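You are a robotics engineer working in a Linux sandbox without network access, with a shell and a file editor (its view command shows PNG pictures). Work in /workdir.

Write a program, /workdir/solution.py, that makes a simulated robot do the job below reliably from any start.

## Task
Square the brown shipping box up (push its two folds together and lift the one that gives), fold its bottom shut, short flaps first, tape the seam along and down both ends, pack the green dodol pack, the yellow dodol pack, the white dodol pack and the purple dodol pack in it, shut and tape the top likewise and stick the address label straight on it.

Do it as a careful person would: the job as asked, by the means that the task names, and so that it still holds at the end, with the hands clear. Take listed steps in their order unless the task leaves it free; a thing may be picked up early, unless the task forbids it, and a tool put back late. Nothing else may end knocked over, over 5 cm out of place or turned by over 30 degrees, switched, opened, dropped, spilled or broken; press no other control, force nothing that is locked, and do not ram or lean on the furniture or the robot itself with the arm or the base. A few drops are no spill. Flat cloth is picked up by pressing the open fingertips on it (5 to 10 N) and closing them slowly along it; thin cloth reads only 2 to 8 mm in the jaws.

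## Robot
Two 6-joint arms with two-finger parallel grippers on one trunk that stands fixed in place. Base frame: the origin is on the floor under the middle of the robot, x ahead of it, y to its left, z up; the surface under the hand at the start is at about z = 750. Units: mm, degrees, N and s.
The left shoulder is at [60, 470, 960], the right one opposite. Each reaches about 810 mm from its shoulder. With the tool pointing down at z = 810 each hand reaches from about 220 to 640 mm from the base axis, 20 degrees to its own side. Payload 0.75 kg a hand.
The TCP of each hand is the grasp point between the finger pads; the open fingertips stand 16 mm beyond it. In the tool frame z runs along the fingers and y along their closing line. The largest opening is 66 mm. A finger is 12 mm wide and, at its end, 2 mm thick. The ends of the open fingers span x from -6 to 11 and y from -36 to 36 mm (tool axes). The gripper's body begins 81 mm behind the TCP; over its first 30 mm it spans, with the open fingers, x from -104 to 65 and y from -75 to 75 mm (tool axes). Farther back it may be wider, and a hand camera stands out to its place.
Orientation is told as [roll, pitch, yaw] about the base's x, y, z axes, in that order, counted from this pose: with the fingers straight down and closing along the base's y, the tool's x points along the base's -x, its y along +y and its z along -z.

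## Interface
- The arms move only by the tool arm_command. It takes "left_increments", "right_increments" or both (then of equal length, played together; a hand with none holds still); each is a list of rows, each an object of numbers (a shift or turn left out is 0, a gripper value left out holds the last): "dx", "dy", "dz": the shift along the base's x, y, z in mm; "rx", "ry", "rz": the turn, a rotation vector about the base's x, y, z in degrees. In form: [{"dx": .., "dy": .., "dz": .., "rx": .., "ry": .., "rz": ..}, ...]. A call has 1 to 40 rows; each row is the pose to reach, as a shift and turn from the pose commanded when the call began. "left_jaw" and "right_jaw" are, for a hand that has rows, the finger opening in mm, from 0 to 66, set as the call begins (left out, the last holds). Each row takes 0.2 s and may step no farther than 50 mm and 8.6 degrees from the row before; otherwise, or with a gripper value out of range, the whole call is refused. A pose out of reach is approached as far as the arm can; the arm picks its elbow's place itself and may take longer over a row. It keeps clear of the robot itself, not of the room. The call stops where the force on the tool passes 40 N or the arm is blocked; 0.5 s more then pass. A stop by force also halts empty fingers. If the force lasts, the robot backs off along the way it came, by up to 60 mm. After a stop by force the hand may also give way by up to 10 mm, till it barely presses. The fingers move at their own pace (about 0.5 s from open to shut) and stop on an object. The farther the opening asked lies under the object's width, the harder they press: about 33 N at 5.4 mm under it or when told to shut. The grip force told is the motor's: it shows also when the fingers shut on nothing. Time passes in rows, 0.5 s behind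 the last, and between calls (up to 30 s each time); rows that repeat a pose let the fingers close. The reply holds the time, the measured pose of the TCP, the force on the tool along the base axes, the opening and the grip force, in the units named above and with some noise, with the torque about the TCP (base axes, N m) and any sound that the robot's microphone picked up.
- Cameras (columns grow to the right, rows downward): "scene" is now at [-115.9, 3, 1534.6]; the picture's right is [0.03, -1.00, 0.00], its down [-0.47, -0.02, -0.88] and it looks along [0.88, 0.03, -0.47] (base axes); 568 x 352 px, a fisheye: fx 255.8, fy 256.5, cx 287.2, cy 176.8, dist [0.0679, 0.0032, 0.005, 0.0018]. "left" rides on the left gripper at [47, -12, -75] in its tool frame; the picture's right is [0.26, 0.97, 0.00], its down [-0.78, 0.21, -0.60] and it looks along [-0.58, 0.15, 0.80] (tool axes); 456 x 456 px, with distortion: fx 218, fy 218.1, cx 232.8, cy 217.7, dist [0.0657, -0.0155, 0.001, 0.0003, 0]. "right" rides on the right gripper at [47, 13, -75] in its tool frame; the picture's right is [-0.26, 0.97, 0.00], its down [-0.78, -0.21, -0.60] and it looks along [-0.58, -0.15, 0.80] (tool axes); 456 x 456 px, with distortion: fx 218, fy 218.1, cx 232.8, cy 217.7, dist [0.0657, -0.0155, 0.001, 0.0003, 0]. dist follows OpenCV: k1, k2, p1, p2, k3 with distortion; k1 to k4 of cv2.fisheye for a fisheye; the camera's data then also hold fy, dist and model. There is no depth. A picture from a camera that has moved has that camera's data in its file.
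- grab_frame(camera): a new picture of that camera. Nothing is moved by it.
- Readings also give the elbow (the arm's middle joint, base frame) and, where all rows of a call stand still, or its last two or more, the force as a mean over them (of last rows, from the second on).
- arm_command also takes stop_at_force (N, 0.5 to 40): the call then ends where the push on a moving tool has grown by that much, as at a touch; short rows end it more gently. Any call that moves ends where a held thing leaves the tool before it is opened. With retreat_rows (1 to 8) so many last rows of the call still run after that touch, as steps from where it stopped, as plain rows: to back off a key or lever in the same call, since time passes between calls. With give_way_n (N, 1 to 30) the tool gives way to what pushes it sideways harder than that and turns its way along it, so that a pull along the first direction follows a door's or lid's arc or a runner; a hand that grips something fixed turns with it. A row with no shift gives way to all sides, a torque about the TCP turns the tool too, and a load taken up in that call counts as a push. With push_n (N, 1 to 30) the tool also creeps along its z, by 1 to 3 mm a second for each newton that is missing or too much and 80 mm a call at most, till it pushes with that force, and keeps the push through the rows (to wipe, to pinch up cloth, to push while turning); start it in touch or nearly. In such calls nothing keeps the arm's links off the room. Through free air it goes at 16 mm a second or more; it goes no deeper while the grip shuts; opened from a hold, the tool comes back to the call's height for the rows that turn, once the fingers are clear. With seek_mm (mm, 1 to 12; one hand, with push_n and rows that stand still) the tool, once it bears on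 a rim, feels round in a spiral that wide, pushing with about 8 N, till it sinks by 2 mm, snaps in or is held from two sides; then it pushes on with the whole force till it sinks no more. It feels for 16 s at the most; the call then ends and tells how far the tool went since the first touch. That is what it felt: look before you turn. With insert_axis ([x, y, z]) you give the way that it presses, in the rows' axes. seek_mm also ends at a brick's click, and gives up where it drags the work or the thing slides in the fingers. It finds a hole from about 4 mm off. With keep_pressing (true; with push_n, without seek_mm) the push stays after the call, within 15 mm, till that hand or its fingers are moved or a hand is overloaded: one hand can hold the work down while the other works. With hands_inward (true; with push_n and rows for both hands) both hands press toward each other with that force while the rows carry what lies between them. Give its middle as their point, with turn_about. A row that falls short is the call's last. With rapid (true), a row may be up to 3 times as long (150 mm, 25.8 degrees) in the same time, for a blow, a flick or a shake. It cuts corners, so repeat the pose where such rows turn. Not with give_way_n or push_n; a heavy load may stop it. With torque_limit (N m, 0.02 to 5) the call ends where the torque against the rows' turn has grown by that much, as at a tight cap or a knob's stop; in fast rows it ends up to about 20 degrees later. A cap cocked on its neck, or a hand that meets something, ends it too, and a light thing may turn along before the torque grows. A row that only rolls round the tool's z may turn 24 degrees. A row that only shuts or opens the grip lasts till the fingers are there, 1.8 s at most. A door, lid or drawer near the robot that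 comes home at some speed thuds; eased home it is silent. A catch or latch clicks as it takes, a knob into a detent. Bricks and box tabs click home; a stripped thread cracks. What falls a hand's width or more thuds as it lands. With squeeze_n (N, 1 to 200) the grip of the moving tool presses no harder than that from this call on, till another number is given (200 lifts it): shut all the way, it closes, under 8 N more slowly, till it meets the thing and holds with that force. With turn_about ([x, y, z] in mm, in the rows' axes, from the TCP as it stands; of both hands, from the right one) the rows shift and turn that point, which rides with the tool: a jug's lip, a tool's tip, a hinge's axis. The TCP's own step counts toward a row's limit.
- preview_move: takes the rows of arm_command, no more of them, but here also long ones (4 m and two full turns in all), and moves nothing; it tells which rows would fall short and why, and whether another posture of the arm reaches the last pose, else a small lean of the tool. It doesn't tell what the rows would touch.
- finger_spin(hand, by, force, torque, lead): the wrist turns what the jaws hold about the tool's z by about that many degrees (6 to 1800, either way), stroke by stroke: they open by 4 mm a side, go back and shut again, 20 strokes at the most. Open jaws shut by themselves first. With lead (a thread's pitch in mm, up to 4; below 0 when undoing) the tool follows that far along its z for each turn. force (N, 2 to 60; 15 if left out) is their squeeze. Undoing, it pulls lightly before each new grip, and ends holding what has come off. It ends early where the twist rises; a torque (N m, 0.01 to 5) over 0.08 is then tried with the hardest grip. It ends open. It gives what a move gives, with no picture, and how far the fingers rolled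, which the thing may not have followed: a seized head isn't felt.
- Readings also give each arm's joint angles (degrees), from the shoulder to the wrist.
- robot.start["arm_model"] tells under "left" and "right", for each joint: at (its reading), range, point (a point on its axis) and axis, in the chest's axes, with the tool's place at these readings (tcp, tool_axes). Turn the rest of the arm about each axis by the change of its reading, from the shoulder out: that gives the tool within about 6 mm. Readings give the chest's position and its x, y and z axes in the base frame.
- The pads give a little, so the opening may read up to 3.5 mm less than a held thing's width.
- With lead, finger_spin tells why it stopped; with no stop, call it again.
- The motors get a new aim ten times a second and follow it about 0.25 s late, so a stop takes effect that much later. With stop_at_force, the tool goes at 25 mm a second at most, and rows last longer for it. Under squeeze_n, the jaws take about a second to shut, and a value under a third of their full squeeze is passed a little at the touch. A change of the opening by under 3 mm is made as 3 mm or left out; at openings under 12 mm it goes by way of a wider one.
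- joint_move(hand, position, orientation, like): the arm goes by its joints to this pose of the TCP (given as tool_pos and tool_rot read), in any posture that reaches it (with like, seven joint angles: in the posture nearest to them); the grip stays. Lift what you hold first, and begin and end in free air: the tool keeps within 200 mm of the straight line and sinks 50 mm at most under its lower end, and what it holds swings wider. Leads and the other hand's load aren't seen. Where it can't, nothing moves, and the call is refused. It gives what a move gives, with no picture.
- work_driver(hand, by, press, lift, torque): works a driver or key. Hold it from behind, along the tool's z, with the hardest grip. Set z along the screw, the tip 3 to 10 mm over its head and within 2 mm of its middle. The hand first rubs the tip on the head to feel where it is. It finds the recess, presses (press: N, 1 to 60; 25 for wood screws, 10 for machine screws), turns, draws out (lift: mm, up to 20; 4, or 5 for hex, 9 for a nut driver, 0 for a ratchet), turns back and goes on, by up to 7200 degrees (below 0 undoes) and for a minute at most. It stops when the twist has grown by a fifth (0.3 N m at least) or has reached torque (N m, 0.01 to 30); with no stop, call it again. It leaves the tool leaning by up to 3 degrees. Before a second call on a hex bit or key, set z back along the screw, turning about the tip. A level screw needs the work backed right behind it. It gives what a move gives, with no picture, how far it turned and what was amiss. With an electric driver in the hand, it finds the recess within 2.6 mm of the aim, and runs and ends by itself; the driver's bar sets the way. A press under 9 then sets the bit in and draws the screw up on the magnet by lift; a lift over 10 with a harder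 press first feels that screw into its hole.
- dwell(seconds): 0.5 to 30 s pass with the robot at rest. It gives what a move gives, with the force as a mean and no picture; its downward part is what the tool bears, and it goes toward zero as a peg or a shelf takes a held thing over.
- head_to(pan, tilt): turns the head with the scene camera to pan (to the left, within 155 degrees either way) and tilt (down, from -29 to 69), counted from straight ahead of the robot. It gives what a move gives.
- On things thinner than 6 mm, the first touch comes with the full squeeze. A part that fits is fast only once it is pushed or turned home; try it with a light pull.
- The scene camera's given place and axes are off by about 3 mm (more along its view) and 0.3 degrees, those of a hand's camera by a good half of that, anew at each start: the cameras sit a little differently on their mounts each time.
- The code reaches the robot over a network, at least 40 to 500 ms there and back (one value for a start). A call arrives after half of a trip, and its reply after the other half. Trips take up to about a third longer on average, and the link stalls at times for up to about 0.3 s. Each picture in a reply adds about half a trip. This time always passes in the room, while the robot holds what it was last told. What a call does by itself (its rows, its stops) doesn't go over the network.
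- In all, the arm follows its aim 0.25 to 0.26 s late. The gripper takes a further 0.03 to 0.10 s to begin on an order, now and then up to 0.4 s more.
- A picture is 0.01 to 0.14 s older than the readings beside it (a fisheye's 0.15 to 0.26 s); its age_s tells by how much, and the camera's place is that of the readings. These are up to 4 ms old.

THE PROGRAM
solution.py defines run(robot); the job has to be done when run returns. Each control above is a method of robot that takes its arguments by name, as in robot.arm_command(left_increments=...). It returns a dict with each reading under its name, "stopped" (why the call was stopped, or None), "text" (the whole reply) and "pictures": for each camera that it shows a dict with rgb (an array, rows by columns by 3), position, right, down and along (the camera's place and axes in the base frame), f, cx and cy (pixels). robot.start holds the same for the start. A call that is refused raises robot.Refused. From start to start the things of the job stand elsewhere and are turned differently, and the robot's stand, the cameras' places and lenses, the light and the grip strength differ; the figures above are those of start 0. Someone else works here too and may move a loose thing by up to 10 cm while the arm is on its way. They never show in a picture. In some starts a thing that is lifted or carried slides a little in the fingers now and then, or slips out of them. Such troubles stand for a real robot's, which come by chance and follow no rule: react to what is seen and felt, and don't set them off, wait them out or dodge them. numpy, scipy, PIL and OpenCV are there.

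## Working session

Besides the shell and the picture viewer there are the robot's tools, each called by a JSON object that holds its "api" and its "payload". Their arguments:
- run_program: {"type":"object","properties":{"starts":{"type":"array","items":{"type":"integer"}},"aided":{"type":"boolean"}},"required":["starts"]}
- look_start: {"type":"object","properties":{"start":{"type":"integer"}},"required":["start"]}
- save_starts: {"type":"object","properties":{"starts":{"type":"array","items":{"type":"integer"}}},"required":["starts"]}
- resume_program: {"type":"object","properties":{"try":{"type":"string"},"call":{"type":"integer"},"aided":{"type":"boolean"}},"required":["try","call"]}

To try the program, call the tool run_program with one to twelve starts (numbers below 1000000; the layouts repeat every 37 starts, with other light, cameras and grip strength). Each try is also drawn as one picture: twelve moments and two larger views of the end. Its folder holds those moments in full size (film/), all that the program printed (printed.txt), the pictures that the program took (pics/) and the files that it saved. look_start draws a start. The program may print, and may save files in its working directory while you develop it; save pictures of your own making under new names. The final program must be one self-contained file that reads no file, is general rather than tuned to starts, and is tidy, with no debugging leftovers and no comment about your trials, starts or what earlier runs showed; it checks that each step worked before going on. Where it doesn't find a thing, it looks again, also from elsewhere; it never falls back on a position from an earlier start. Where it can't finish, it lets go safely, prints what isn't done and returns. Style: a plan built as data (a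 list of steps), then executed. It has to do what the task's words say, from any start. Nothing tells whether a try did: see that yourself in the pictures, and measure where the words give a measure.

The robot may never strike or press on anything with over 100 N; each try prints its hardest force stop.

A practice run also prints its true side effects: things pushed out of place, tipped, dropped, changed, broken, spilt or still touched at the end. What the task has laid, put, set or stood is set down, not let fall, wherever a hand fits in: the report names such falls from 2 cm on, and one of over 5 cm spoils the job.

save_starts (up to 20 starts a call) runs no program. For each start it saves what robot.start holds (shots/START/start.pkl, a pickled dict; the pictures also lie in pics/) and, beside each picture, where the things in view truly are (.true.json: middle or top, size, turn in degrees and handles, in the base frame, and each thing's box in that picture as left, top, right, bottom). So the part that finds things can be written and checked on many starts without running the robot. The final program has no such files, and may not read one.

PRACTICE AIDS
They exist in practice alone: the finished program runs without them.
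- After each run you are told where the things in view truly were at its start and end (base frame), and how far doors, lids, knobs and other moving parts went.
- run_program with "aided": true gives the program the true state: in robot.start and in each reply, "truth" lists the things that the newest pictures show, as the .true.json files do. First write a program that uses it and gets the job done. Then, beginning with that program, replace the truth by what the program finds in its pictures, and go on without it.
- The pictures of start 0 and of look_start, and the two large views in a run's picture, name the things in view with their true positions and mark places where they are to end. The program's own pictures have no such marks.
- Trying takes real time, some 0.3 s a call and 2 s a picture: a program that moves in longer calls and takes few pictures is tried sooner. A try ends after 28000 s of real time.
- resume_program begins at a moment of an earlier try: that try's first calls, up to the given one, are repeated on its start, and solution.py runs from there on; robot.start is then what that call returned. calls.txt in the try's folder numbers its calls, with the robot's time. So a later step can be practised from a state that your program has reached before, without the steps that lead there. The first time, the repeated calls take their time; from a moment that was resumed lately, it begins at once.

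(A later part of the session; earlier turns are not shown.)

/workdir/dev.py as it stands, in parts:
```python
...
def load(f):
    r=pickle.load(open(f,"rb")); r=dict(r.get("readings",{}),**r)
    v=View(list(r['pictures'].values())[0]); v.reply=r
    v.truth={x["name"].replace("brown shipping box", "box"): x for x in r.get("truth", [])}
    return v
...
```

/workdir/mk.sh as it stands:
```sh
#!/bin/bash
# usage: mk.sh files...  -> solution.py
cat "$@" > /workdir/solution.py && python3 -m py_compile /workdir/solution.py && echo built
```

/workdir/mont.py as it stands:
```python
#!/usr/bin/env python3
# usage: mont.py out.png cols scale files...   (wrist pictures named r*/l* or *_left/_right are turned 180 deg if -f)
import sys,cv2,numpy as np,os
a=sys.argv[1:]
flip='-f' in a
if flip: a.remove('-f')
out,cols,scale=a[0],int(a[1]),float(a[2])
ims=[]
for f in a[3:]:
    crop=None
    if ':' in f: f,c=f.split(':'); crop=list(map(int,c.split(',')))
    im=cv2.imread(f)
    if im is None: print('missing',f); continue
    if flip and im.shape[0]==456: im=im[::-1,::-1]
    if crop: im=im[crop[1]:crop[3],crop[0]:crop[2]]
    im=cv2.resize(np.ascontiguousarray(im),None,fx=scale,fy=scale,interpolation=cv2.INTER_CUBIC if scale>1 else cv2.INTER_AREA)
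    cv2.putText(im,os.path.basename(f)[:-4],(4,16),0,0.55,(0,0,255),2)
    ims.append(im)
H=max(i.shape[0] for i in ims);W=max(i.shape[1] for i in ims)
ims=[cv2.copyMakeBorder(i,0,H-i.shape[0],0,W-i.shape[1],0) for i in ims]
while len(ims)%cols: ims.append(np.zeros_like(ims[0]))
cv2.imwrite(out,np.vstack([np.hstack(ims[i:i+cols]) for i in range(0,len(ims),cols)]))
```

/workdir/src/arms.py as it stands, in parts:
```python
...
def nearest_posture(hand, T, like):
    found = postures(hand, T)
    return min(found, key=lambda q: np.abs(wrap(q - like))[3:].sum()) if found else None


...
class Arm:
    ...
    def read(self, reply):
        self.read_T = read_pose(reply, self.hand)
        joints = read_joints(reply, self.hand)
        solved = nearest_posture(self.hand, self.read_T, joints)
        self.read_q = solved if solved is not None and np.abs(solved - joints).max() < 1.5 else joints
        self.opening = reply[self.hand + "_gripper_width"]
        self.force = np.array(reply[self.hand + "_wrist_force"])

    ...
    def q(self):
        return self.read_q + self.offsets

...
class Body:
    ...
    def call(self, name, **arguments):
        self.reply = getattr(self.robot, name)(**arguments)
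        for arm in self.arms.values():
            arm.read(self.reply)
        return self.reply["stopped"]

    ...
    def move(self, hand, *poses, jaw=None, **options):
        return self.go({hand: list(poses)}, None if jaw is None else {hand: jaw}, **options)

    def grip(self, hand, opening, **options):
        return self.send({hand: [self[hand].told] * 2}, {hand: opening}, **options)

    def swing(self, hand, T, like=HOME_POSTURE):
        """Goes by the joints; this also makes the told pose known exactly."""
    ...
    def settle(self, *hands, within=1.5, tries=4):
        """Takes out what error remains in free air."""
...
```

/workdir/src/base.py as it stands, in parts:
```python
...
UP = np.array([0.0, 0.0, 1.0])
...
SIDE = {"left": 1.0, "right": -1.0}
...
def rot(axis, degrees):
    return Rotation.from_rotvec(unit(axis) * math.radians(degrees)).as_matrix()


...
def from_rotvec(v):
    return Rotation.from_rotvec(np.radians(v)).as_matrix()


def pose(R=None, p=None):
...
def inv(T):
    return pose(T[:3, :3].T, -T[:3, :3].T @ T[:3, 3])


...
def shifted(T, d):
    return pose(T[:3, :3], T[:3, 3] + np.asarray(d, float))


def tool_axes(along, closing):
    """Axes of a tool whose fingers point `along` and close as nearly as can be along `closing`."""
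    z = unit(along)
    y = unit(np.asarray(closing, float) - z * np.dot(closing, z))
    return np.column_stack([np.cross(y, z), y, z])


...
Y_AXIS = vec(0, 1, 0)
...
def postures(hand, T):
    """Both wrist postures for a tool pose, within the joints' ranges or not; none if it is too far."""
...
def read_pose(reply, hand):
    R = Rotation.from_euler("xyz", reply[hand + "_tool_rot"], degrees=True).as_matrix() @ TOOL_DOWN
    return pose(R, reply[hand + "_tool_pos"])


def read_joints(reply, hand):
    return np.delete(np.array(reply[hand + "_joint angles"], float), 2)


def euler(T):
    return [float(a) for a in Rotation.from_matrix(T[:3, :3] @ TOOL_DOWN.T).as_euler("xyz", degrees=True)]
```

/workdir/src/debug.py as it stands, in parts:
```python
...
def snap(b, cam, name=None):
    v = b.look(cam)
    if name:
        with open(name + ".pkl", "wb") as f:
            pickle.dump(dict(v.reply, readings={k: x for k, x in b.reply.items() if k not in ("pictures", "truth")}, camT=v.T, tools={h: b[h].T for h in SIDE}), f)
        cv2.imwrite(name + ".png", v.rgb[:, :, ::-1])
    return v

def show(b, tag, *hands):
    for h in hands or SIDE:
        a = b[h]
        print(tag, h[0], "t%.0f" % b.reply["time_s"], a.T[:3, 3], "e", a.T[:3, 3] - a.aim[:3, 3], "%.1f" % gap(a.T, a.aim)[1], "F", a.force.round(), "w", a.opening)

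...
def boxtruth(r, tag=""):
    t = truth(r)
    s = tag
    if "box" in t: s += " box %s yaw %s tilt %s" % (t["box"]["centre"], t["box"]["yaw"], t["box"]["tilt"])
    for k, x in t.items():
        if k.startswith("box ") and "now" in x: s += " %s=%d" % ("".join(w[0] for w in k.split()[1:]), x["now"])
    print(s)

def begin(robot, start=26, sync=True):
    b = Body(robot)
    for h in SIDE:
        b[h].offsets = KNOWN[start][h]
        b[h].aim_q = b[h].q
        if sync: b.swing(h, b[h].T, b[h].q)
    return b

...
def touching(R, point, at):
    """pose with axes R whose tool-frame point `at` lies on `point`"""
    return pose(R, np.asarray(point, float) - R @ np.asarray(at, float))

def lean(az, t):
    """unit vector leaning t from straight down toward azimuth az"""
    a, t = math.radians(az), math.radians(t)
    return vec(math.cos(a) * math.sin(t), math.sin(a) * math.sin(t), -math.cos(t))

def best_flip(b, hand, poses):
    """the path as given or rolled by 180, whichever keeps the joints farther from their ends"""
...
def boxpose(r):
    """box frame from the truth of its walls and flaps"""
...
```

{"api": "resume_program", "payload": {"try": "016_start26", "call": 32, "aided": true}}

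```text
start 26: the program crashed; ended at 63 s after 3 calls; force stops 0; side effects: none; picture: runs/018_start26/film.png
truly, at the start (base frame, mm): brown shipping box middle [440.0, -97.0, 752.0], turned -90.0 degrees; green dodol pack middle [346.0, 207.0, 768.0], turned -170.0 degrees; brown shipping box inside top [398.0, -97.0, 833.0], turned -90.0 degrees; yellow dodol pack middle [330.0, 98.0, 768.0], turned 0.0 degrees; white dodol pack middle [467.0, 196.0, 768.0], turned -100.0 degrees; purple dodol pack middle [448.0, 98.0, 768.0], turned 6.0 degrees; address label middle [563.0, 158.0, 825.0], turned -90.0 degrees; brown shipping box left bottom flap middle [355.0, -67.0, 758.0], turned to 0.0 degrees (shut 90.0, open 0.0); brown shipping box front bottom flap middle [351.0, -97.0, 752.0], turned to 0.0 degrees (shut 90.0, open 0.0); brown shipping box left wall middle [440.0, -67.0, 758.0], turned to 2.0 degrees (shut 90.0, open 0.0); brown shipping box back bottom flap middle [351.0, -257.0, 761.0], turned to 0.0 degrees (shut 90.0, open 0.0); brown shipping box back wall middle [440.0, -257.0, 761.0], turned to 178.0 degrees (shut 90.0, open 0.0); brown shipping box left top flap middle [525.0, -67.0, 758.0], turned to 0.0 degrees (shut 90.0, open 0.0); brown shipping box front top flap middle [529.0, -97.0, 752.0], turned to 0.0 degrees (shut 90.0, open 0.0); brown shipping box back top flap middle [529.0, -257.0, 761.0], turned to 0.0 degrees (shut 90.0, open 0.0); label feeder middle [601.0, 158.0, 787.0], turned -90.0 degrees
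truly, at the end (base frame, mm): brown shipping box middle [444.0, -194.0, 752.0], turned -91.0 degrees; green dodol pack middle [346.0, 207.0, 768.0], turned -170.0 degrees; yellow dodol pack middle [330.0, 98.0, 768.0], turned 0.0 degrees; white dodol pack middle [467.0, 196.0, 768.0], turned -100.0 degrees; purple dodol pack middle [449.0, 111.0, 768.0], turned 2.0 degrees; brown shipping box left wall middle [445.0, -85.0, 834.0], turned to 88.0 degrees (shut 90.0, open 0.0); brown shipping box left bottom flap middle [360.0, -84.0, 834.0], turned to 0.0 degrees (shut 90.0, open 0.0); brown shipping box left top flap middle [530.0, -86.0, 834.0], turned to 0.0 degrees (shut 90.0, open 0.0); brown shipping box back wall middle [444.0, -199.0, 915.0], turned to 92.0 degrees (shut 90.0, open 0.0); brown shipping box right wall middle [442.0, -308.0, 834.0], turned to 88.0 degrees (shut 90.0, open 0.0); brown shipping box front bottom flap middle [355.0, -193.0, 752.0], turned to 0.1 degrees (shut 90.0, open 0.0); brown shipping box back bottom flap middle [355.0, -198.0, 915.0], turned to 0.0 degrees (shut 90.0, open 0.0); brown shipping box back top flap middle [532.0, -200.0, 915.0], turned to 0.0 degrees (shut 90.0, open 0.0); brown shipping box right bottom flap middle [357.0, -307.0, 833.0], turned to -0.0 degrees (shut 90.0, open 0.0); brown shipping box right top flap middle [527.0, -309.0, 833.0], turned to -0.0 degrees (shut 90.0, open 0.0); label feeder middle [601.0, 158.0, 787.0], turned -90.0 degrees
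truly, parts that move: brown shipping box left bottom flap turns from 90 (shut) to 0 (open) degrees: 0 at the start, 0 to 0 on the way, 0 at the end; brown shipping box front bottom flap turns from 90 (shut) to 0 (open) degrees: 0 at the start, 0 to 0.1 on the way, 0.1 at the end; brown shipping box left wall turns from 90 (shut) to 0 (open) degrees: 2 at the start, 2 to 88 on the way, 88 at the end; brown shipping box back bottom flap turns from 90 (shut) to 0 (open) degrees: 0 at the start, 0 to 0 on the way, 0 at the end; brown shipping box back wall turns from 90 (shut) to 0 (open) degrees: 178 at the start, 92 to 178 on the way, 92 at the end; brown shipping box left top flap turns from 90 (shut) to 0 (open) degrees: 0 at the start, 0 to 0 on the way, 0 at the end; brown shipping box front top flap turns from 90 (shut) to 0 (open) degrees: 0 at the start, 0 to 0 on the way, 0 at the end; brown shipping box back top flap turns from 90 (shut) to 0 (open) degrees: 0 at the start, 0 to 0 on the way, 0 at the end
box at [ 443.7 -196.7  833.6] x [0.01, 1.0, 0.01] z [1.0, -0.01, 0.0] n 11 err 2.1
Traceback (most recent call last):
  File "solution.py", line 575, in run
    path, q0 = best_flip(b, h, path)
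               ~~~~~~~~~^^^^^^^^^^^^
  File "solution.py", line 543, in best_flip
    if best is None: raise Failed("no path for " + hand)
                     ^^^^^^^^^^^^^^^^^^^^^^^^^^^^^^^^^^^
<run_path>.Failed: no path for right
```

```bash
cd /workdir && cat > /tmp/t.py <<'EOF'
exec(open('/workdir/dev.py').read()); exec(open('/workdir/src/arms.py').read()); exec(open('/workdir/src/debug.py').read())
def state(pitch, yaw, extra, c=(440,-190)):
    a = math.radians(pitch)
    R = rot(UP, yaw) @ rot(Y_AXIS, pitch) @ np.column_stack([(0, 1, 0), (0, 0, 1), (1, 0, 0)])
    return pose(R, (*c, 750 + 129 * math.sin(a) + 83.5 * math.cos(a) + extra))
for psi in (0,15,30,45):
  for dl in (0,25):
    p=math.radians(psi)
    grasp = pose(rot((1,0,0),dl)@tool_axes((math.sin(p), 0, math.cos(p)), (0, 1, 0)), (0, 81.7, -129 + 22))
    print(psi,dl)
    for s in ((0,0,0),(20,0,30),(45,0,30),(90,0,30),(90,-90,0)):
        T=state(*s)@grasp
        print('   ',s,T[:3,2].round(2),[q.round() for q in postures('right',T)][:1])
EOF
python3 /tmp/t.py
```

```text
0 0
    (0, 0, 0) [1. 0. 0.] [array([  75.,   27.,  134., -104.,   85., -109.])]
    (20, 0, 30) [ 0.9  0.  -0.3] [array([  67.,    0.,  126.,  -86.,   60., -149.])]
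    (45, 0, 30) [ 0.7  0.  -0.7] [array([ 52.,   0., 100., -42.,  56., 159.])]
    (90, 0, 30) [ 0.  0. -1.] [array([ 31.,  44.,  30.,  -0., 106., 121.])]
    (90, -90, 0) [ 0. -0. -1.] [array([  28.,   14.,   85.,   -0.,   80., -152.])]
0 25
    (0, 0, 0) [ 0.9  0.  -0.4] [array([  72.,   11.,  133.,  -89.,   59., -130.])]
    (20, 0, 30) [ 0.7  0.  -0.7] [array([ 59.,  -3., 113., -49.,  54., 174.])]
    (45, 0, 30) [ 0.3  0.  -0.9] [array([ 44.,   9.,  80., -14.,  76., 135.])]
    (90, 0, 30) [-0.4  0.  -0.9] []
    (90, -90, 0) [-0.   0.4 -0.9] [array([  17.,    9.,   96.,   26.,   69., -171.])]
15 0
    (0, 0, 0) [1.  0.3 0. ] [array([  71.,   24.,  143., -124.,   83., -100.])]
    (20, 0, 30) [ 0.9  0.3 -0.3] [array([  61.,   -7.,  135., -102.,   43., -140.])]
    (45, 0, 30) [ 0.7  0.3 -0.7] [array([ 45.,  -6., 108., -30.,  37., 147.])]
    (90, 0, 30) [ 0.   0.3 -1. ] [array([ 26.,  34.,  50.,  13.,  90., 117.])]
    (90, -90, 0) [ 0.3 -0.  -1. ] [array([  31.,    6.,   98.,   -9.,   63., -146.])]
15 25
    (0, 0, 0) [ 0.9  0.3 -0.4] [array([  67.,    6.,  142., -112.,   49., -115.])]
    (20, 0, 30) [ 0.7  0.3 -0.7] [array([ 53., -10., 122., -44.,  34., 167.])]
    (45, 0, 30) [ 0.3  0.3 -0.9] [array([ 38.,   3.,  90.,   0.,  63., 125.])]
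    (90, 0, 30) [-0.4  0.3 -0.9] []
    (90, -90, 0) [ 0.3  0.4 -0.9] [array([  20.,    1.,  108.,   23.,   50., -169.])]
30 0
    (0, 0, 0) [0.9 0.5 0. ] [array([  61.,   23.,  151., -149.,   84.,  -93.])]
    (20, 0, 30) [ 0.8  0.5 -0.3] [array([  51.,  -11.,  141., -137.,   28., -113.])]
    (45, 0, 30) [ 0.6  0.5 -0.6] [array([ 37.,  -9., 115.,   5.,  22., 111.])]
    (90, 0, 30) [ 0.   0.5 -0.9] [array([ 21.,  28.,  63.,  28.,  79., 108.])]
    (90, -90, 0) [ 0.5 -0.  -0.9] [array([  35.,    0.,  110.,  -23.,   48., -132.])]
30 25
    (0, 0, 0) [ 0.8  0.5 -0.4] [array([  57.,    4.,  150., -147.,   45.,  -92.])]
    (20, 0, 30) [ 0.6  0.5 -0.6] [array([ 44., -14., 129., -17.,  13., 137.])]
    (45, 0, 30) [ 0.3  0.5 -0.8] [array([ 31.,  -1.,  98.,  20.,  53., 107.])]
    (90, 0, 30) [-0.4  0.5 -0.8] [array([ 19.,  53.,  22.,  40., 113., 129.])]
    (90, -90, 0) [ 0.5  0.4 -0.8] [array([  24.,   -5.,  119.,   15.,   29., -160.])]
45 0
    (0, 0, 0) [0.7 0.7 0. ] [array([  46.,   22.,  153., -179.,   86.,  -90.])]
    (20, 0, 30) [ 0.7  0.7 -0.2] [array([ 38., -11., 143., 163.,  29., -63.])]
    (45, 0, 30) [ 0.5  0.7 -0.5] [array([ 28.,  -9., 118.,  62.,  26.,  52.])]
    (90, 0, 30) [ 0.   0.7 -0.7] [array([17., 26., 73., 45., 72., 96.])]
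    (90, -90, 0) [ 0.7 -0.  -0.7] [array([  40.,   -3.,  120.,  -50.,   36., -106.])]
45 25
    (0, 0, 0) [ 0.6  0.7 -0.3] [array([ 44.,   5., 153., 175.,  51., -70.])]
    (20, 0, 30) [ 0.5  0.7 -0.5] [array([ 34., -13., 133.,  85.,  18.,  30.])]
    (45, 0, 30) [ 0.2  0.7 -0.7] [array([ 24.,  -2., 104.,  46.,  50.,  84.])]
    (90, 0, 30) [-0.3  0.7 -0.6] [array([ 15.,  40.,  51.,  50.,  95., 117.])]
    (90, -90, 0) [ 0.7  0.3 -0.6] [array([  30.,   -8.,  128.,  -30.,   11., -113.])]
```

```bash
cd /workdir && cat > dry.py <<'EOF'
#!/usr/bin/env python3
# dry.py state.pkl [solution.py]: runs the program on a purely kinematic robot (pictures and truth frozen) to check reach
import sys,pickle,os,runpy,numpy as np
S=runpy.run_path(os.path.abspath(sys.argv[2] if len(sys.argv)>2 else '/workdir/solution.py'))
globals().update({k:v for k,v in S.items() if not k.startswith('__')})
r=pickle.load(open(sys.argv[1],'rb'))
class Fake:
    class Refused(Exception): pass
    def __init__(s):
        s.frame=r; s.state=dict(r.get('readings',r)); s.start=dict(s.state); s.state['stopped']=None
        s.T={h:read_pose(s.state,h) for h in SIDE}; s.q={h:read_joints(s.state,h) for h in SIDE}
    def out(s,dt):
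        s.state['time_s']+=dt
        for h in SIDE:
            s.state[h+'_tool_pos']=list(s.T[h][:3,3]); s.state[h+'_tool_rot']=euler(s.T[h]); s.state[h+'_joint angles']=list(np.insert(s.q[h],2,0))
        return dict(s.state)
    def arm_command(s,**a):
        n=0
        for h in SIDE:
            A=s.T[h]
            for row in a.get(h+'_increments',[]):
                s.T[h]=pose(from_rotvec([row[k] for k in('rx','ry','rz')])@A[:3,:3],A[:3,3]+[row[k] for k in('dx','dy','dz')])
                s.q[h]=nearest_posture(h,s.T[h],s.q[h]); n=len(a[h+'_increments'])
            if h+'_jaw' in a: s.state[h+'_gripper_width']=a[h+'_jaw']
        return s.out(0.7+0.2*n)
    def joint_move(s,hand,position,orientation,like):
        s.T[hand]=read_pose({hand+'_tool_pos':position,hand+'_tool_rot':orientation},hand); s.q[hand]=nearest_posture(hand,s.T[hand],np.delete(like,2)); return s.out(2)
    def head_to(s,**a): return s.out(1)
    def dwell(s,seconds): return s.out(seconds)
    def grab_frame(s,camera): return dict(s.frame,pictures={camera:list(s.frame['pictures'].values())[0]})
os.makedirs('/tmp/dry',exist_ok=True); os.chdir('/tmp/dry')
g=S['run'].__globals__
g['Body'].settle=lambda *a,**k:None
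for n in ('show','boxtruth'): g[n]=lambda *a,**k:None
f=Fake(); S['run'](f); print('dry ok, t',f.state['time_s'])
EOF
python3 - <<'EOF'
s=open('exp/e11.py').read()
i=s.index('    psi =');j=s.index('    path, q0 =')
s=s[:i]+'''    psi = math.radians(0)
    grasp = pose(tool_axes((math.sin(psi), 0, math.cos(psi)), (0, 1, 0)), (0, 81.7, -129 + 22))
    def state(pitch, yaw, extra):
        a = math.radians(pitch)
        R = rot(UP, yaw) @ rot(Y_AXIS, pitch) @ np.column_stack([(0, 1, 0), (0, 0, 1), (1, 0, 0)])
        return pose(R, (440, -190, 750 + 129 * math.sin(a) + 83.5 * math.cos(a) + extra))
    G0 = B0 @ grasp
    path = [shifted(G0, -40 * G0[:3, 2]), G0] + [state(p, y, 30) @ grasp for p, y in ((0, 0), (20, -5), (40, -15), (60, -30), (75, -45), (85, -60), (90, -75), (90, -90))] + [state(90, -90, 0) @ grasp]
'''+s[j:]
open('exp/e11.py','w').write(s)
EOF
./mk.sh src/base.py src/cam.py src/boxmodel.py src/arms.py src/debug.py exp/e11.py; python3 dry.py runs/018_start26/s0.pkl 2>&1 | grep -v "^box at" | tail
```

```text
built
right score 18 [ 82.4  26.7 135.7 -96.5  88.   73.2] [27.6 14.4 85.1 -0.  80.4 27.6]
dry ok, t 88.79999999999998
```

{"api": "resume_program", "payload": {"try": "016_start26", "call": 32, "aided": true}}

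```text
start 26: the program ran to its end; ended at 96 s after 26 calls; force stops 0; side effects: none; picture: runs/019_start26/film.png
truly, at the start (base frame, mm): brown shipping box middle [440.0, -97.0, 752.0], turned -90.0 degrees; green dodol pack middle [346.0, 207.0, 768.0], turned -170.0 degrees; brown shipping box inside top [398.0, -97.0, 833.0], turned -90.0 degrees; yellow dodol pack middle [330.0, 98.0, 768.0], turned 0.0 degrees; white dodol pack middle [467.0, 196.0, 768.0], turned -100.0 degrees; purple dodol pack middle [448.0, 98.0, 768.0], turned 6.0 degrees; address label middle [563.0, 158.0, 825.0], turned -90.0 degrees; brown shipping box left bottom flap middle [355.0, -67.0, 758.0], turned to 0.0 degrees (shut 90.0, open 0.0); brown shipping box front bottom flap middle [351.0, -97.0, 752.0], turned to 0.0 degrees (shut 90.0, open 0.0); brown shipping box left wall middle [440.0, -67.0, 758.0], turned to 2.0 degrees (shut 90.0, open 0.0); brown shipping box back bottom flap middle [351.0, -257.0, 761.0], turned to 0.0 degrees (shut 90.0, open 0.0); brown shipping box back wall middle [440.0, -257.0, 761.0], turned to 178.0 degrees (shut 90.0, open 0.0); brown shipping box left top flap middle [525.0, -67.0, 758.0], turned to 0.0 degrees (shut 90.0, open 0.0); brown shipping box front top flap middle [529.0, -97.0, 752.0], turned to 0.0 degrees (shut 90.0, open 0.0); brown shipping box back top flap middle [529.0, -257.0, 761.0], turned to 0.0 degrees (shut 90.0, open 0.0); label feeder middle [601.0, 158.0, 787.0], turned -90.0 degrees
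truly, at the end (base frame, mm): brown shipping box middle [445.0, -108.0, 879.0], turned 180.0 degrees; green dodol pack middle [346.0, 207.0, 768.0], turned -170.0 degrees; brown shipping box inside top [444.0, -190.0, 921.0], turned 180.0 degrees; yellow dodol pack middle [330.0, 98.0, 768.0], turned 0.0 degrees; white dodol pack middle [467.0, 196.0, 768.0], turned -100.0 degrees; purple dodol pack middle [449.0, 111.0, 768.0], turned 2.0 degrees; address label middle [563.0, 158.0, 825.0], turned -90.0 degrees; brown shipping box back bottom flap middle [439.0, -271.0, 968.0], turned to -0.1 degrees (shut 90.0, open 0.0); brown shipping box right bottom flap middle [330.0, -189.0, 964.0], turned to -0.0 degrees (shut 90.0, open 0.0); brown shipping box left bottom flap middle [554.0, -190.0, 964.0], turned to 0.0 degrees (shut 90.0, open 0.0); brown shipping box back wall middle [439.0, -271.0, 879.0], turned to 91.8 degrees (shut 90.0, open 0.0); brown shipping box front bottom flap middle [445.0, -108.0, 968.0], turned to 0.1 degrees (shut 90.0, open 0.0); brown shipping box right wall middle [330.0, -189.0, 879.0], turned to 88.2 degrees (shut 90.0, open 0.0); brown shipping box left wall middle [554.0, -190.0, 879.0], turned to 88.2 degrees (shut 90.0, open 0.0); brown shipping box back top flap middle [439.0, -271.0, 790.0], turned to 0.0 degrees (shut 90.0, open 0.0); label feeder middle [601.0, 158.0, 787.0], turned -90.0 degrees
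truly, parts that move: brown shipping box left bottom flap turns from 90 (shut) to 0 (open) degrees: 0 at the start, 0 to 0 on the way, 0 at the end; brown shipping box front bottom flap turns from 90 (shut) to 0 (open) degrees: 0 at the start, 0 to 0.1 on the way, 0.1 at the end; brown shipping box left wall turns from 90 (shut) to 0 (open) degrees: 2 at the start, 2 to 88.2 on the way, 88.2 at the end; brown shipping box back bottom flap turns from 90 (shut) to 0 (open) degrees: 0 at the start, -2 to 1.9 on the way, -0.1 at the end; brown shipping box back wall turns from 90 (shut) to 0 (open) degrees: 178 at the start, 91.8 to 178 on the way, 91.8 at the end; brown shipping box left top flap turns from 90 (shut) to 0 (open) degrees: 0 at the start, 0 to 0 on the way, 0 at the end; brown shipping box front top flap turns from 90 (shut) to 0 (open) degrees: 0 at the start, 0 to 0 on the way, 0 at the end; brown shipping box back top flap turns from 90 (shut) to 0 (open) degrees: 0 at the start, 0 to 0 on the way, 0 at the end
box at [ 443.7 -196.7  833.6] x [0.01, 1.0, 0.01] z [1.0, -0.01, 0.0] n 11 err 2.1
right score 18 [ 82.4  26.7 135.7 -96.5  88.   73.2] [27.6 14.4 85.1 -0.  80.4 27.6]
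1 r t70 [ 295.7 -196.8  916. ] e [-0.9 -1.   0.8] 0.2 F [ 0. -7.  4.] w 40.0
 box [444.0, -194.0, 752.0] yaw -91.0 tilt 0 bbf=0 bw=92 rbf=0 lbf=0 fbf=0 rw=88 lw=88 btf=0 ltf=0 rtf=0
box at [ 443.7 -196.7  833.6] x [0.01, 1.0, 0.01] z [1.0, -0.01, 0.0] n 11 err 2.1
2 r t74 [ 336.8 -196.6  915.1] e [ 0.1 -0.3 -0.1] 0.5 F [-3. -6.  5.] w 40.0
 box [444.0, -194.0, 752.0] yaw -91.0 tilt 0 bbf=0 bw=92 rbf=0 lbf=0 fbf=0 rw=88 lw=88 btf=0 rtf=0 ltf=0
box at [ 443.7 -196.7  833.6] x [0.01, 1.0, 0.01] z [1.0, -0.01, 0.0] n 11 err 2.1
grip r t77 [ 337.6 -195.4  915. ] e [ 1.   1.  -0.2] 0.3 F [-2. -1.  3.] w 2.5
3 r t78 [ 333.9 -188.9  944.8] e [ 0.9  1.1 -0.4] 0.4 F [ 0.  1. -8.] w 2.5
 box [436.0, -185.0, 779.0] yaw -90.0 tilt 2 bbf=0 bw=91 lbf=0 rbf=0 fbf=0 lw=88 rw=88 btf=0 ltf=0 rtf=0
box at [ 438.  -187.9  860.6] x [0.0, 1.0, 0.01] z [1.0, -0.0, -0.02] n 11 err 1.9
5 r t82 [ 412.3 -182.1 1058.3] e [0.7 0.3 0.1] 0.3 F [-5. -9. -4.] w 2.5
 box [388.0, -173.0, 864.0] yaw -105.0 tilt 41 bbf=0 bw=91 lbf=0 rbf=0 fbf=0 lw=88 rw=88 btf=0 ltf=0 rtf=0
box at [ 439.1 -189.3  925.8] x [0.27, 0.96, 0.0] z [0.73, -0.2, -0.66] n 11 err 1.9
7 r t85 [ 477.7 -225.8 1050.9] e [1.4 0.4 0.1] 0.2 F [-14.  -9.  -9.] w 2.5
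 box [389.0, -135.0, 899.0] yaw -135.0 tilt 74 bbf=-1 bw=91 lbf=0 rbf=0 fbf=0 lw=88 rw=88 btf=0 ltf=0
box at [ 442.  -192.   921.6] x [0.72, 0.7, 0.0] z [0.2, -0.2, -0.96] n 10 err 1.7
10 r t89 [ 441.4 -271.3 1016.2] e [1.4 0.4 0.2] 0.3 F [13.  6.  3.] w 2.5
 box [443.0, -111.0, 900.0] yaw -180.0 tilt 88 bbf=-2 bw=91 lbf=0 rbf=0 fbf=0 lw=88 rw=88 btf=0 ltf=0
box at [ 440.2 -192.9  903. ] x [1.0, -0.01, -0.01] z [-0.01, -0.04, -1.0] n 10 err 2.0
11 r t91 [ 441.  -270.5  989.1] e [1.  1.2 3.1] 0.8 F [-0. -2.  5.] w 2.5
 box [444.0, -108.0, 879.0] yaw 180.0 tilt 90 bbf=0 bw=91 lbf=0 rbf=0 fbf=0 lw=88 rw=88 btf=0 ltf=0
box at [ 441.  -189.3  879.2] x [1.0, -0.02, 0.0] z [0.0, 0.0, -1.0] n 10 err 1.9
 box [445.0, -108.0, 879.0] yaw 180.0 tilt 90 bbf=0 rbf=0 lbf=0 bw=91 fbf=0 rw=88 lw=88 btf=0
box at [ 441.8 -189.5  879. ] x [1.0, -0.02, -0.0] z [-0.0, 0.0, -1.0] n 9 err 1.8
```

```bash
cd /workdir
tail -8 runs/019_start26/calls.txt
cat > exp/e12.py <<'EOF'

def run(robot):
    b = begin(robot)
    B = boxpose(snap(b, "scene", "s0").reply)
    c = B[:3, 3]; yaw = math.degrees(math.atan2(B[1, 0], B[0, 0]))
    S = pose(rot(UP, yaw), (c[0], c[1], 927))
    def rep(tag): show(b, tag); r = snap(b, "scene", tag).reply; boxtruth(r); boxpose(r)
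    def pinch(delta, r, tool=None, x=-10):
        d = math.radians(delta); t = d if tool is None else math.radians(tool)
        return S @ pose(tool_axes((0, -math.sin(t), -math.cos(t)), (0, 1, 0)), (x, 81.7 + r * math.sin(d), r * math.cos(d)))
    path, q0 = best_flip(b, "left", [shifted(pinch(8, 62, 55), (0, 60, 42)), pinch(8, 62, 55), pinch(30, 62, 55), pinch(55, 60)])
    b.move("left", b["left"].aim, jaw=66)
    b.swing("left", path[0], q0)
    b.move("left", *path[1:], step=12); b.grip("left", 0); rep("pinched")
    b.grip("right", 40)
    b.move("right", shifted(b["right"].aim, (0, 0, 70)), jaw=40)
    def finger(end, a, r, tilt, off=4):
        a = math.radians(a)
        u, w = r * math.sin(a) - off * math.cos(a), r * math.cos(a) + off * math.sin(a)
        return S @ touching(tool_axes(lean(0, tilt), (0, -1, 0)), (end * (110 - u), -5, w - 4), (3.5, 0, 16))
    for end, tilt in ((-1, 0), (1, 20)):
        arc = [finger(end, a, 55, tilt * max(0, 1 - a / 110)) for a in (0, 20, 40, 60, 80, 100, 120, 135)]
        pre = finger(end, 0, 55, tilt, 45)
        b.move("right", shifted(pre, (0, 0, 50)), pre, jaw=0)
        b.move("right", *arc[:3], step=12); rep("a%d" % end)
        b.move("right", *arc[3:], step=12); rep("b%d" % end)
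        if end > 0: b.call("dwell", seconds=15)
        b.move("right", shifted(arc[-1], (0, 0, 40)), shifted(finger(end, 90, 55, tilt), (0, 0, 110)), step=20); rep("c%d" % end)
EOF
./mk.sh src/base.py src/cam.py src/boxmodel.py src/arms.py src/debug.py exp/e12.py; python3 dry.py runs/019_start26/s11.pkl 2>&1 | grep -v "^box at" | tail
```

```text
51 85.7 s grab_frame
52 88.9 s arm_command
53 89.3 s grab_frame
54 91.3 s arm_command
55 91.8 s grab_frame
56 93.9 s arm_command
57 95.5 s arm_command
58 95.8 s grab_frame
built
left score 24 [42.6 32.5 64.4 50.5 52.4 20.8] [44.2 38.7 66.8 56.  46.  12.8]
dry ok, t 143.0
```

{"api": "resume_program", "payload": {"try": "019_start26", "call": 54, "aided": true}}

```text
start 26: the program ran to its end; ended at 150 s after 33 calls; force stops 0; side effects: order back bottom is still touched; order front bottom is still touched; picture: runs/020_start26/film.png
truly, at the start (base frame, mm): brown shipping box middle [440.0, -97.0, 752.0], turned -90.0 degrees; green dodol pack middle [346.0, 207.0, 768.0], turned -170.0 degrees; brown shipping box inside top [398.0, -97.0, 833.0], turned -90.0 degrees; yellow dodol pack middle [330.0, 98.0, 768.0], turned 0.0 degrees; white dodol pack middle [467.0, 196.0, 768.0], turned -100.0 degrees; purple dodol pack middle [448.0, 98.0, 768.0], turned 6.0 degrees; address label middle [563.0, 158.0, 825.0], turned -90.0 degrees; brown shipping box left bottom flap middle [355.0, -67.0, 758.0], turned to 0.0 degrees (shut 90.0, open 0.0); brown shipping box front bottom flap middle [351.0, -97.0, 752.0], turned to 0.0 degrees (shut 90.0, open 0.0); brown shipping box left wall middle [440.0, -67.0, 758.0], turned to 2.0 degrees (shut 90.0, open 0.0); brown shipping box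 back bottom flap middle [351.0, -257.0, 761.0], turned to 0.0 degrees (shut 90.0, open 0.0); brown shipping box back wall middle [440.0, -257.0, 761.0], turned to 178.0 degrees (shut 90.0, open 0.0); brown shipping box left top flap middle [525.0, -67.0, 758.0], turned to 0.0 degrees (shut 90.0, open 0.0); brown shipping box front top flap middle [529.0, -97.0, 752.0], turned to 0.0 degrees (shut 90.0, open 0.0); brown shipping box back top flap middle [529.0, -257.0, 761.0], turned to 0.0 degrees (shut 90.0, open 0.0); label feeder middle [601.0, 158.0, 787.0], turned -90.0 degrees
truly, at the end (base frame, mm): brown shipping box middle [531.0, -54.0, 905.0], turned -108.0 degrees; green dodol pack middle [346.0, 207.0, 768.0], turned -170.0 degrees; brown shipping box inside top [579.0, -86.0, 976.0], turned -108.0 degrees; yellow dodol pack middle [330.0, 98.0, 768.0], turned 0.0 degrees; white dodol pack middle [467.0, 196.0, 768.0], turned -100.0 degrees; purple dodol pack middle [449.0, 111.0, 768.0], turned 2.0 degrees; address label middle [563.0, 158.0, 825.0], turned -90.0 degrees; brown shipping box back bottom flap middle [481.0, -221.0, 968.0], turned to -17.3 degrees (shut 90.0, open 0.0); brown shipping box front bottom flap middle [476.0, -51.0, 972.0], turned to -26.2 degrees (shut 90.0, open 0.0); brown shipping box right bottom flap middle [447.0, -239.0, 947.0], turned to -0.0 degrees (shut 90.0, open 0.0); brown shipping box left bottom flap middle [517.0, -35.0, 994.0], turned to 0.0 degrees (shut 90.0, open 0.0); brown shipping box back wall middle [512.0, -213.0, 887.0], turned to 168.8 degrees (shut 90.0, open 0.0); brown shipping box right wall middle [486.0, -235.0, 872.0], turned to 11.2 degrees (shut 90.0, open 0.0); brown shipping box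 left wall middle [557.0, -31.0, 919.0], turned to 11.2 degrees (shut 90.0, open 0.0); brown shipping box back top flap middle [554.0, -209.0, 808.0], turned to -0.9 degrees (shut 90.0, open 0.0); brown shipping box right top flap middle [526.0, -231.0, 797.0], turned to -0.0 degrees (shut 90.0, open 0.0)
truly, parts that move: brown shipping box left bottom flap turns from 90 (shut) to 0 (open) degrees: 0 at the start, 0 to 0 on the way, 0 at the end; brown shipping box front bottom flap turns from 90 (shut) to 0 (open) degrees: 0 at the start, -42 to 0.1 on the way, -26.2 at the end; brown shipping box left wall turns from 90 (shut) to 0 (open) degrees: 2 at the start, 2 to 88.2 on the way, 11.2 at the end; brown shipping box back bottom flap turns from 90 (shut) to 0 (open) degrees: 0 at the start, -34.4 to 1.9 on the way, -17.3 at the end; brown shipping box back wall turns from 90 (shut) to 0 (open) degrees: 178 at the start, 91.8 to 178 on the way, 168.8 at the end; brown shipping box left top flap turns from 90 (shut) to 0 (open) degrees: 0 at the start, 0 to 0 on the way, -0 at the end; brown shipping box front top flap turns from 90 (shut) to 0 (open) degrees: 0 at the start, -0.4 to 2.2 on the way, -0.3 at the end; brown shipping box back top flap turns from 90 (shut) to 0 (open) degrees: 0 at the start, -0.9 to 0 on the way, -0.9 at the end
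=-21 rbf=0 lbf=0 bw=155 rw=24 lw=24 btf=0 rtf=0 ltf=0
box at [ 444.7 -195.2  917.3] x [0.89, 0.4, 0.24] z [0.38, -0.32, -0.87] n 11 err 64.3
stopped: stopped in row 5 (right hand): the arm was blocked; the commanded pose is now the measured one
b-1 l t117 [416.3 -71.4 990.8] e [-17.  -12.5  29.4] 10.0 F [ 4. -5.  2.] w 5.6
b-1 r t117 [ 389.4 -246.3 1015.8] e [ 0.8 -1.   0.1] 1.9 F [ 1. -1.  0.] w 8.7
 box [488.0, -113.0, 906.0] yaw -131.0 tilt 60 bbf=-27 fbf=-22 rbf=0 lbf=0 bw=163 rw=16 lw=16 btf=0 rtf=0
box at [ 448.9 -188.7  908.1] x [0.87, 0.42, 0.26] z [0.4, -0.27, -0.88] n 10 err 63.7
stopped: stopped in row 5 (right hand): the arm was blocked; the commanded pose is now the measured one
c-1 l t120 [418.1 -71.8 991.8] e [-15.2 -12.9  30.4] 13.3 F [ 2. -2.  1.] w 5.6
c-1 r t120 [ 391.6 -243.3  997.9] e [ 1.3 -1.2  0.7] 1.9 F [3. 2. 0.] w 8.7
 box [491.0, -100.0, 904.0] yaw -126.0 tilt 66 bbf=-22 fbf=-27 rbf=0 lbf=0 bw=170 rw=9 lw=9 btf=0 rtf=0
box at [ 451.5 -175.3  897.1] x [0.85, 0.47, 0.25] z [0.35, -0.13, -0.93] n 10 err 72.3
stopped: stopped in row 5 (right hand): the arm was blocked; the commanded pose is now the measured one
stopped: stopped in row 5 (right hand): the arm was blocked; the commanded pose is now the measured one
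a1 l t126 [436.7 -62.3 992.9] e [ 3.4 -3.4 31.5] 20.9 F [ 1.  0. -1.] w 5.0
a1 r t126 [ 451.8 -235.9  995.8] e [ 0.  -0.3 -0.1] 1.5 F [ 1.  1. -0.] w 8.1
 box [514.0, -70.0, 906.0] yaw -114.0 tilt 67 bbf=-16 fbf=-27 rbf=0 lbf=0 bw=165 rw=14 lw=14 btf=0 rtf=0
box at [ 497.8 -153.5  897.6] x [0.72, 0.63, 0.3] z [0.4, -0.02, -0.92] n 10 err 63.1
stopped: stopped in row 4 (right hand): the arm was blocked; the commanded pose is now the measured one
b1 l t130 [444.1 -58.6 992.3] e [10.9  0.3 30.9] 23.7 F [ 3. -2.  0.] w 4.7
b1 r t130 [ 464.  -230.9  992.7] e [-0.5 -0.8 -0.1] 1.8 F [-0.  1.  0.] w 8.4
 box [522.0, -62.0, 905.0] yaw -111.0 tilt 67 bbf=-15 fbf=-26 rbf=0 lbf=0 bw=167 rw=13 lw=13 btf=0 rtf=0
box at [ 508.  -145.8  895.5] x [0.68, 0.67, 0.3] z [0.4, 0.01, -0.92] n 10 err 64.1
stopped: stopped in row 4 (right hand): the arm was blocked; the commanded pose is now the measured one
c1 l t149 [451.2 -54.  990.3] e [17.9  4.9 28.9] 26.5 F [ 1. -2. -0.] w 4.3
c1 r t149 [ 475.5 -225.5  988.7] e [ 0.1 -0.4 -0. ] 1.9 F [ 0.  1. -0.] w 8.7
 box [531.0, -54.0, 904.0] yaw -108.0 tilt 65 bbf=-17 fbf=-25 rbf=0 lbf=0 bw=168 rw=11 lw=11 btf=0 rtf=0
box at [ 518.3 -137.7  893.3] x [0.65, 0.69, 0.32] z [0.41, 0.03, -0.91] n 10 err 64.6
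```

```bash
cd /workdir && R=runs/020_start26; head -12 $R/printed.txt | cut -c1-200; python3 mont.py v/a.png 3 2 $R/s0.png:160,20,450,260 $R/pinched.png:160,20,450,260 $R/a-1.png:160,20,450,260
```

```text
box at [ 440.9 -189.9  879.1] x [1.0, -0.02, -0.0] z [-0.0, -0.0, -1.0] n 10 err 1.6
left score 24 [42.6 32.7 64.  50.4 52.6 20.8] [44.1 38.9 66.4 55.9 46.2 12.8]
pinched l t102 [434.4 -55.4 983.6] e [ 1.1  3.5 22.2] 1.8 F [-4.  5.  2.] w 5.0
pinched r t102 [ 441.7 -271.2  990.5] e [ 0.8 -0.7  1.2] 0.3 F [4. 1. 3.] w 2.5
 box [447.0, -109.0, 879.0] yaw 180.0 tilt 89 bbf=0 fbf=-42 bw=92 rbf=0 lbf=0 rw=87 lw=87 btf=0 ftf=0
box at [ 443.  -191.2  879.9] x [1.0, -0.03, 0.0] z [-0.0, -0.01, -1.0] n 10 err 2.7
stopped: stopped in row 12 (right hand): the arm was blocked; the commanded pose is now the measured one
stopped: stopped in row 5 (right hand): the arm was blocked; the commanded pose is now the measured one
a-1 l t113 [416.8 -70.4 989.3] e [-16.5 -11.4  27.9] 6.7 F [ 0. -1.  1.] w 5.3
a-1 r t113 [ 385.7 -248.5 1031.6] e [ 2.7 -2.3  1. ] 1.8 F [6. 2. 1.] w 8.7
 box [487.0, -124.0, 908.0] yaw -138.0 tilt 56 bbf=-31 fbf=-21 rbf=0 lbf=0 bw=155 rw=24 lw=24 btf=0 rtf=0 ltf=0
box at [ 444.7 -195.2  917.3] x [0.89, 0.4, 0.24] z [0.38, -0.32, -0.87] n 11 err 64.3
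```

View /workdir/v/a.png

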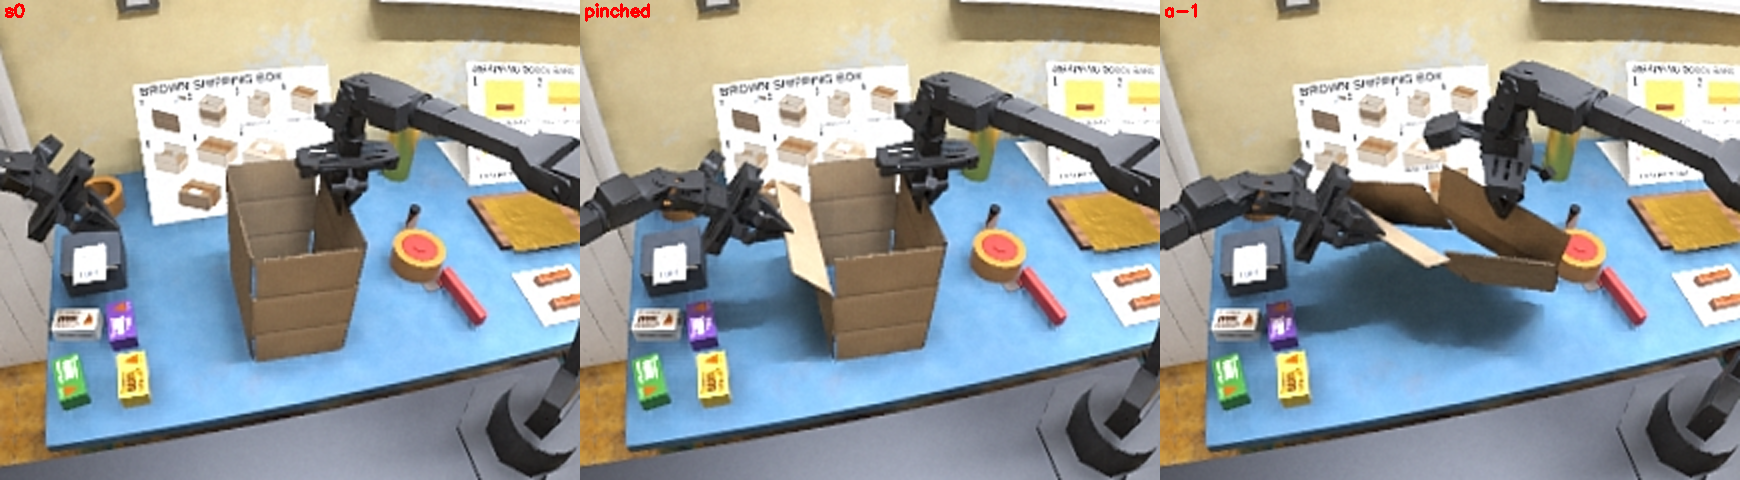

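```bash
cd /workdir
cat > exp/e13.py <<'EOF'

def run(robot):
    b = begin(robot)
    B = boxpose(snap(b, "scene", "s0").reply)
    def rep(tag, cam="scene"): show(b, tag); r = snap(b, cam, tag).reply; boxtruth(r); return boxpose(r)
    H = inv(B) @ b["right"].T
    def at(yaw, c): return pose(rot(UP, yaw) @ np.diag([1., -1, -1]), c) @ H
    b.move("right", shifted(b["right"].aim, (0, 0, 20)), at(-45, (410, -150, 899)), at(-90, (400, -120, 899)), at(-90, (390, -75, 899)), step=20)
    b.move("right", at(-90, (390, -75, 878)), step=6)
    b.grip("right", 40)
    b.move("right", shifted(b["right"].aim, (0, 0, 70)), jaw=40)
    B = rep("turned")
    c = B[:3, 3]; yaw = math.degrees(math.atan2(B[1, 0], B[0, 0])) + 90
    S = pose(rot(UP, yaw), (c[0], c[1], 923))
    def finger(h, a, r, tilt, off=3.5):
        s = SIDE[h]; a = math.radians(a)
        u, w = r * math.sin(a) - off * math.cos(a), r * math.cos(a) + off * math.sin(a)
        return S @ touching(tool_axes(lean(-90 * s, tilt), (1, 0, 0)), (0, s * (110 - u), w), (3.5, 0, 16))
    def both(a, off=3.5): return {h: finger(h, a, 58, np.interp(a, (0, 90, 130), (50, 25, 15)) if h == "left" else np.interp(a, (0, 90), (50, 10)), off + 5) for h in SIDE}
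    def go(*states, **kw): return b.go({h: [s[h] for s in states] for h in SIDE}, **kw)
    pre = both(0, 30)
    b.move("right", b["right"].aim, jaw=0); b.move("left", b["left"].aim, jaw=0)
    for h in SIDE:
        b.move(h, shifted(b[h].aim, (0, 0, 30)))
        b.swing(h, shifted(pre[h], (0, SIDE[h] * 30, 60)))
    go(pre); b.settle("left", "right")
    def off(tag):
        T = {h: b[h].aim for h in SIDE}
        go({h: shifted(T[h], (0, 0, 30)) for h in SIDE}, {h: shifted(pre[h], (0, 0, 50)) for h in SIDE}, step=15); rep(tag)
    go(*[both(a) for a in (0, 15, 30, 45)], step=10); rep("a45")
    go(*[both(a) for a in (60, 75, 90)], step=10); rep("a90")
    off("r90")
    go(*[both(a) for a in (30, 45, 60, 75, 90, 105, 120, 130)], step=12); rep("a130")
    b.call("dwell", seconds=15)
    off("r130")
EOF
./mk.sh src/base.py src/cam.py src/boxmodel.py src/arms.py src/debug.py exp/e13.py; sed 's/    B = rep("turned")/    B = pose(rot(UP,-90)@np.diag([1.,-1,-1]),(390,-75,879))/' solution.py > /tmp/s.py; python3 dry.py runs/019_start26/s11.pkl /tmp/s.py 2>&1 | grep -v "^box at" | tail
```

```text
built
dry ok, t 142.1
```

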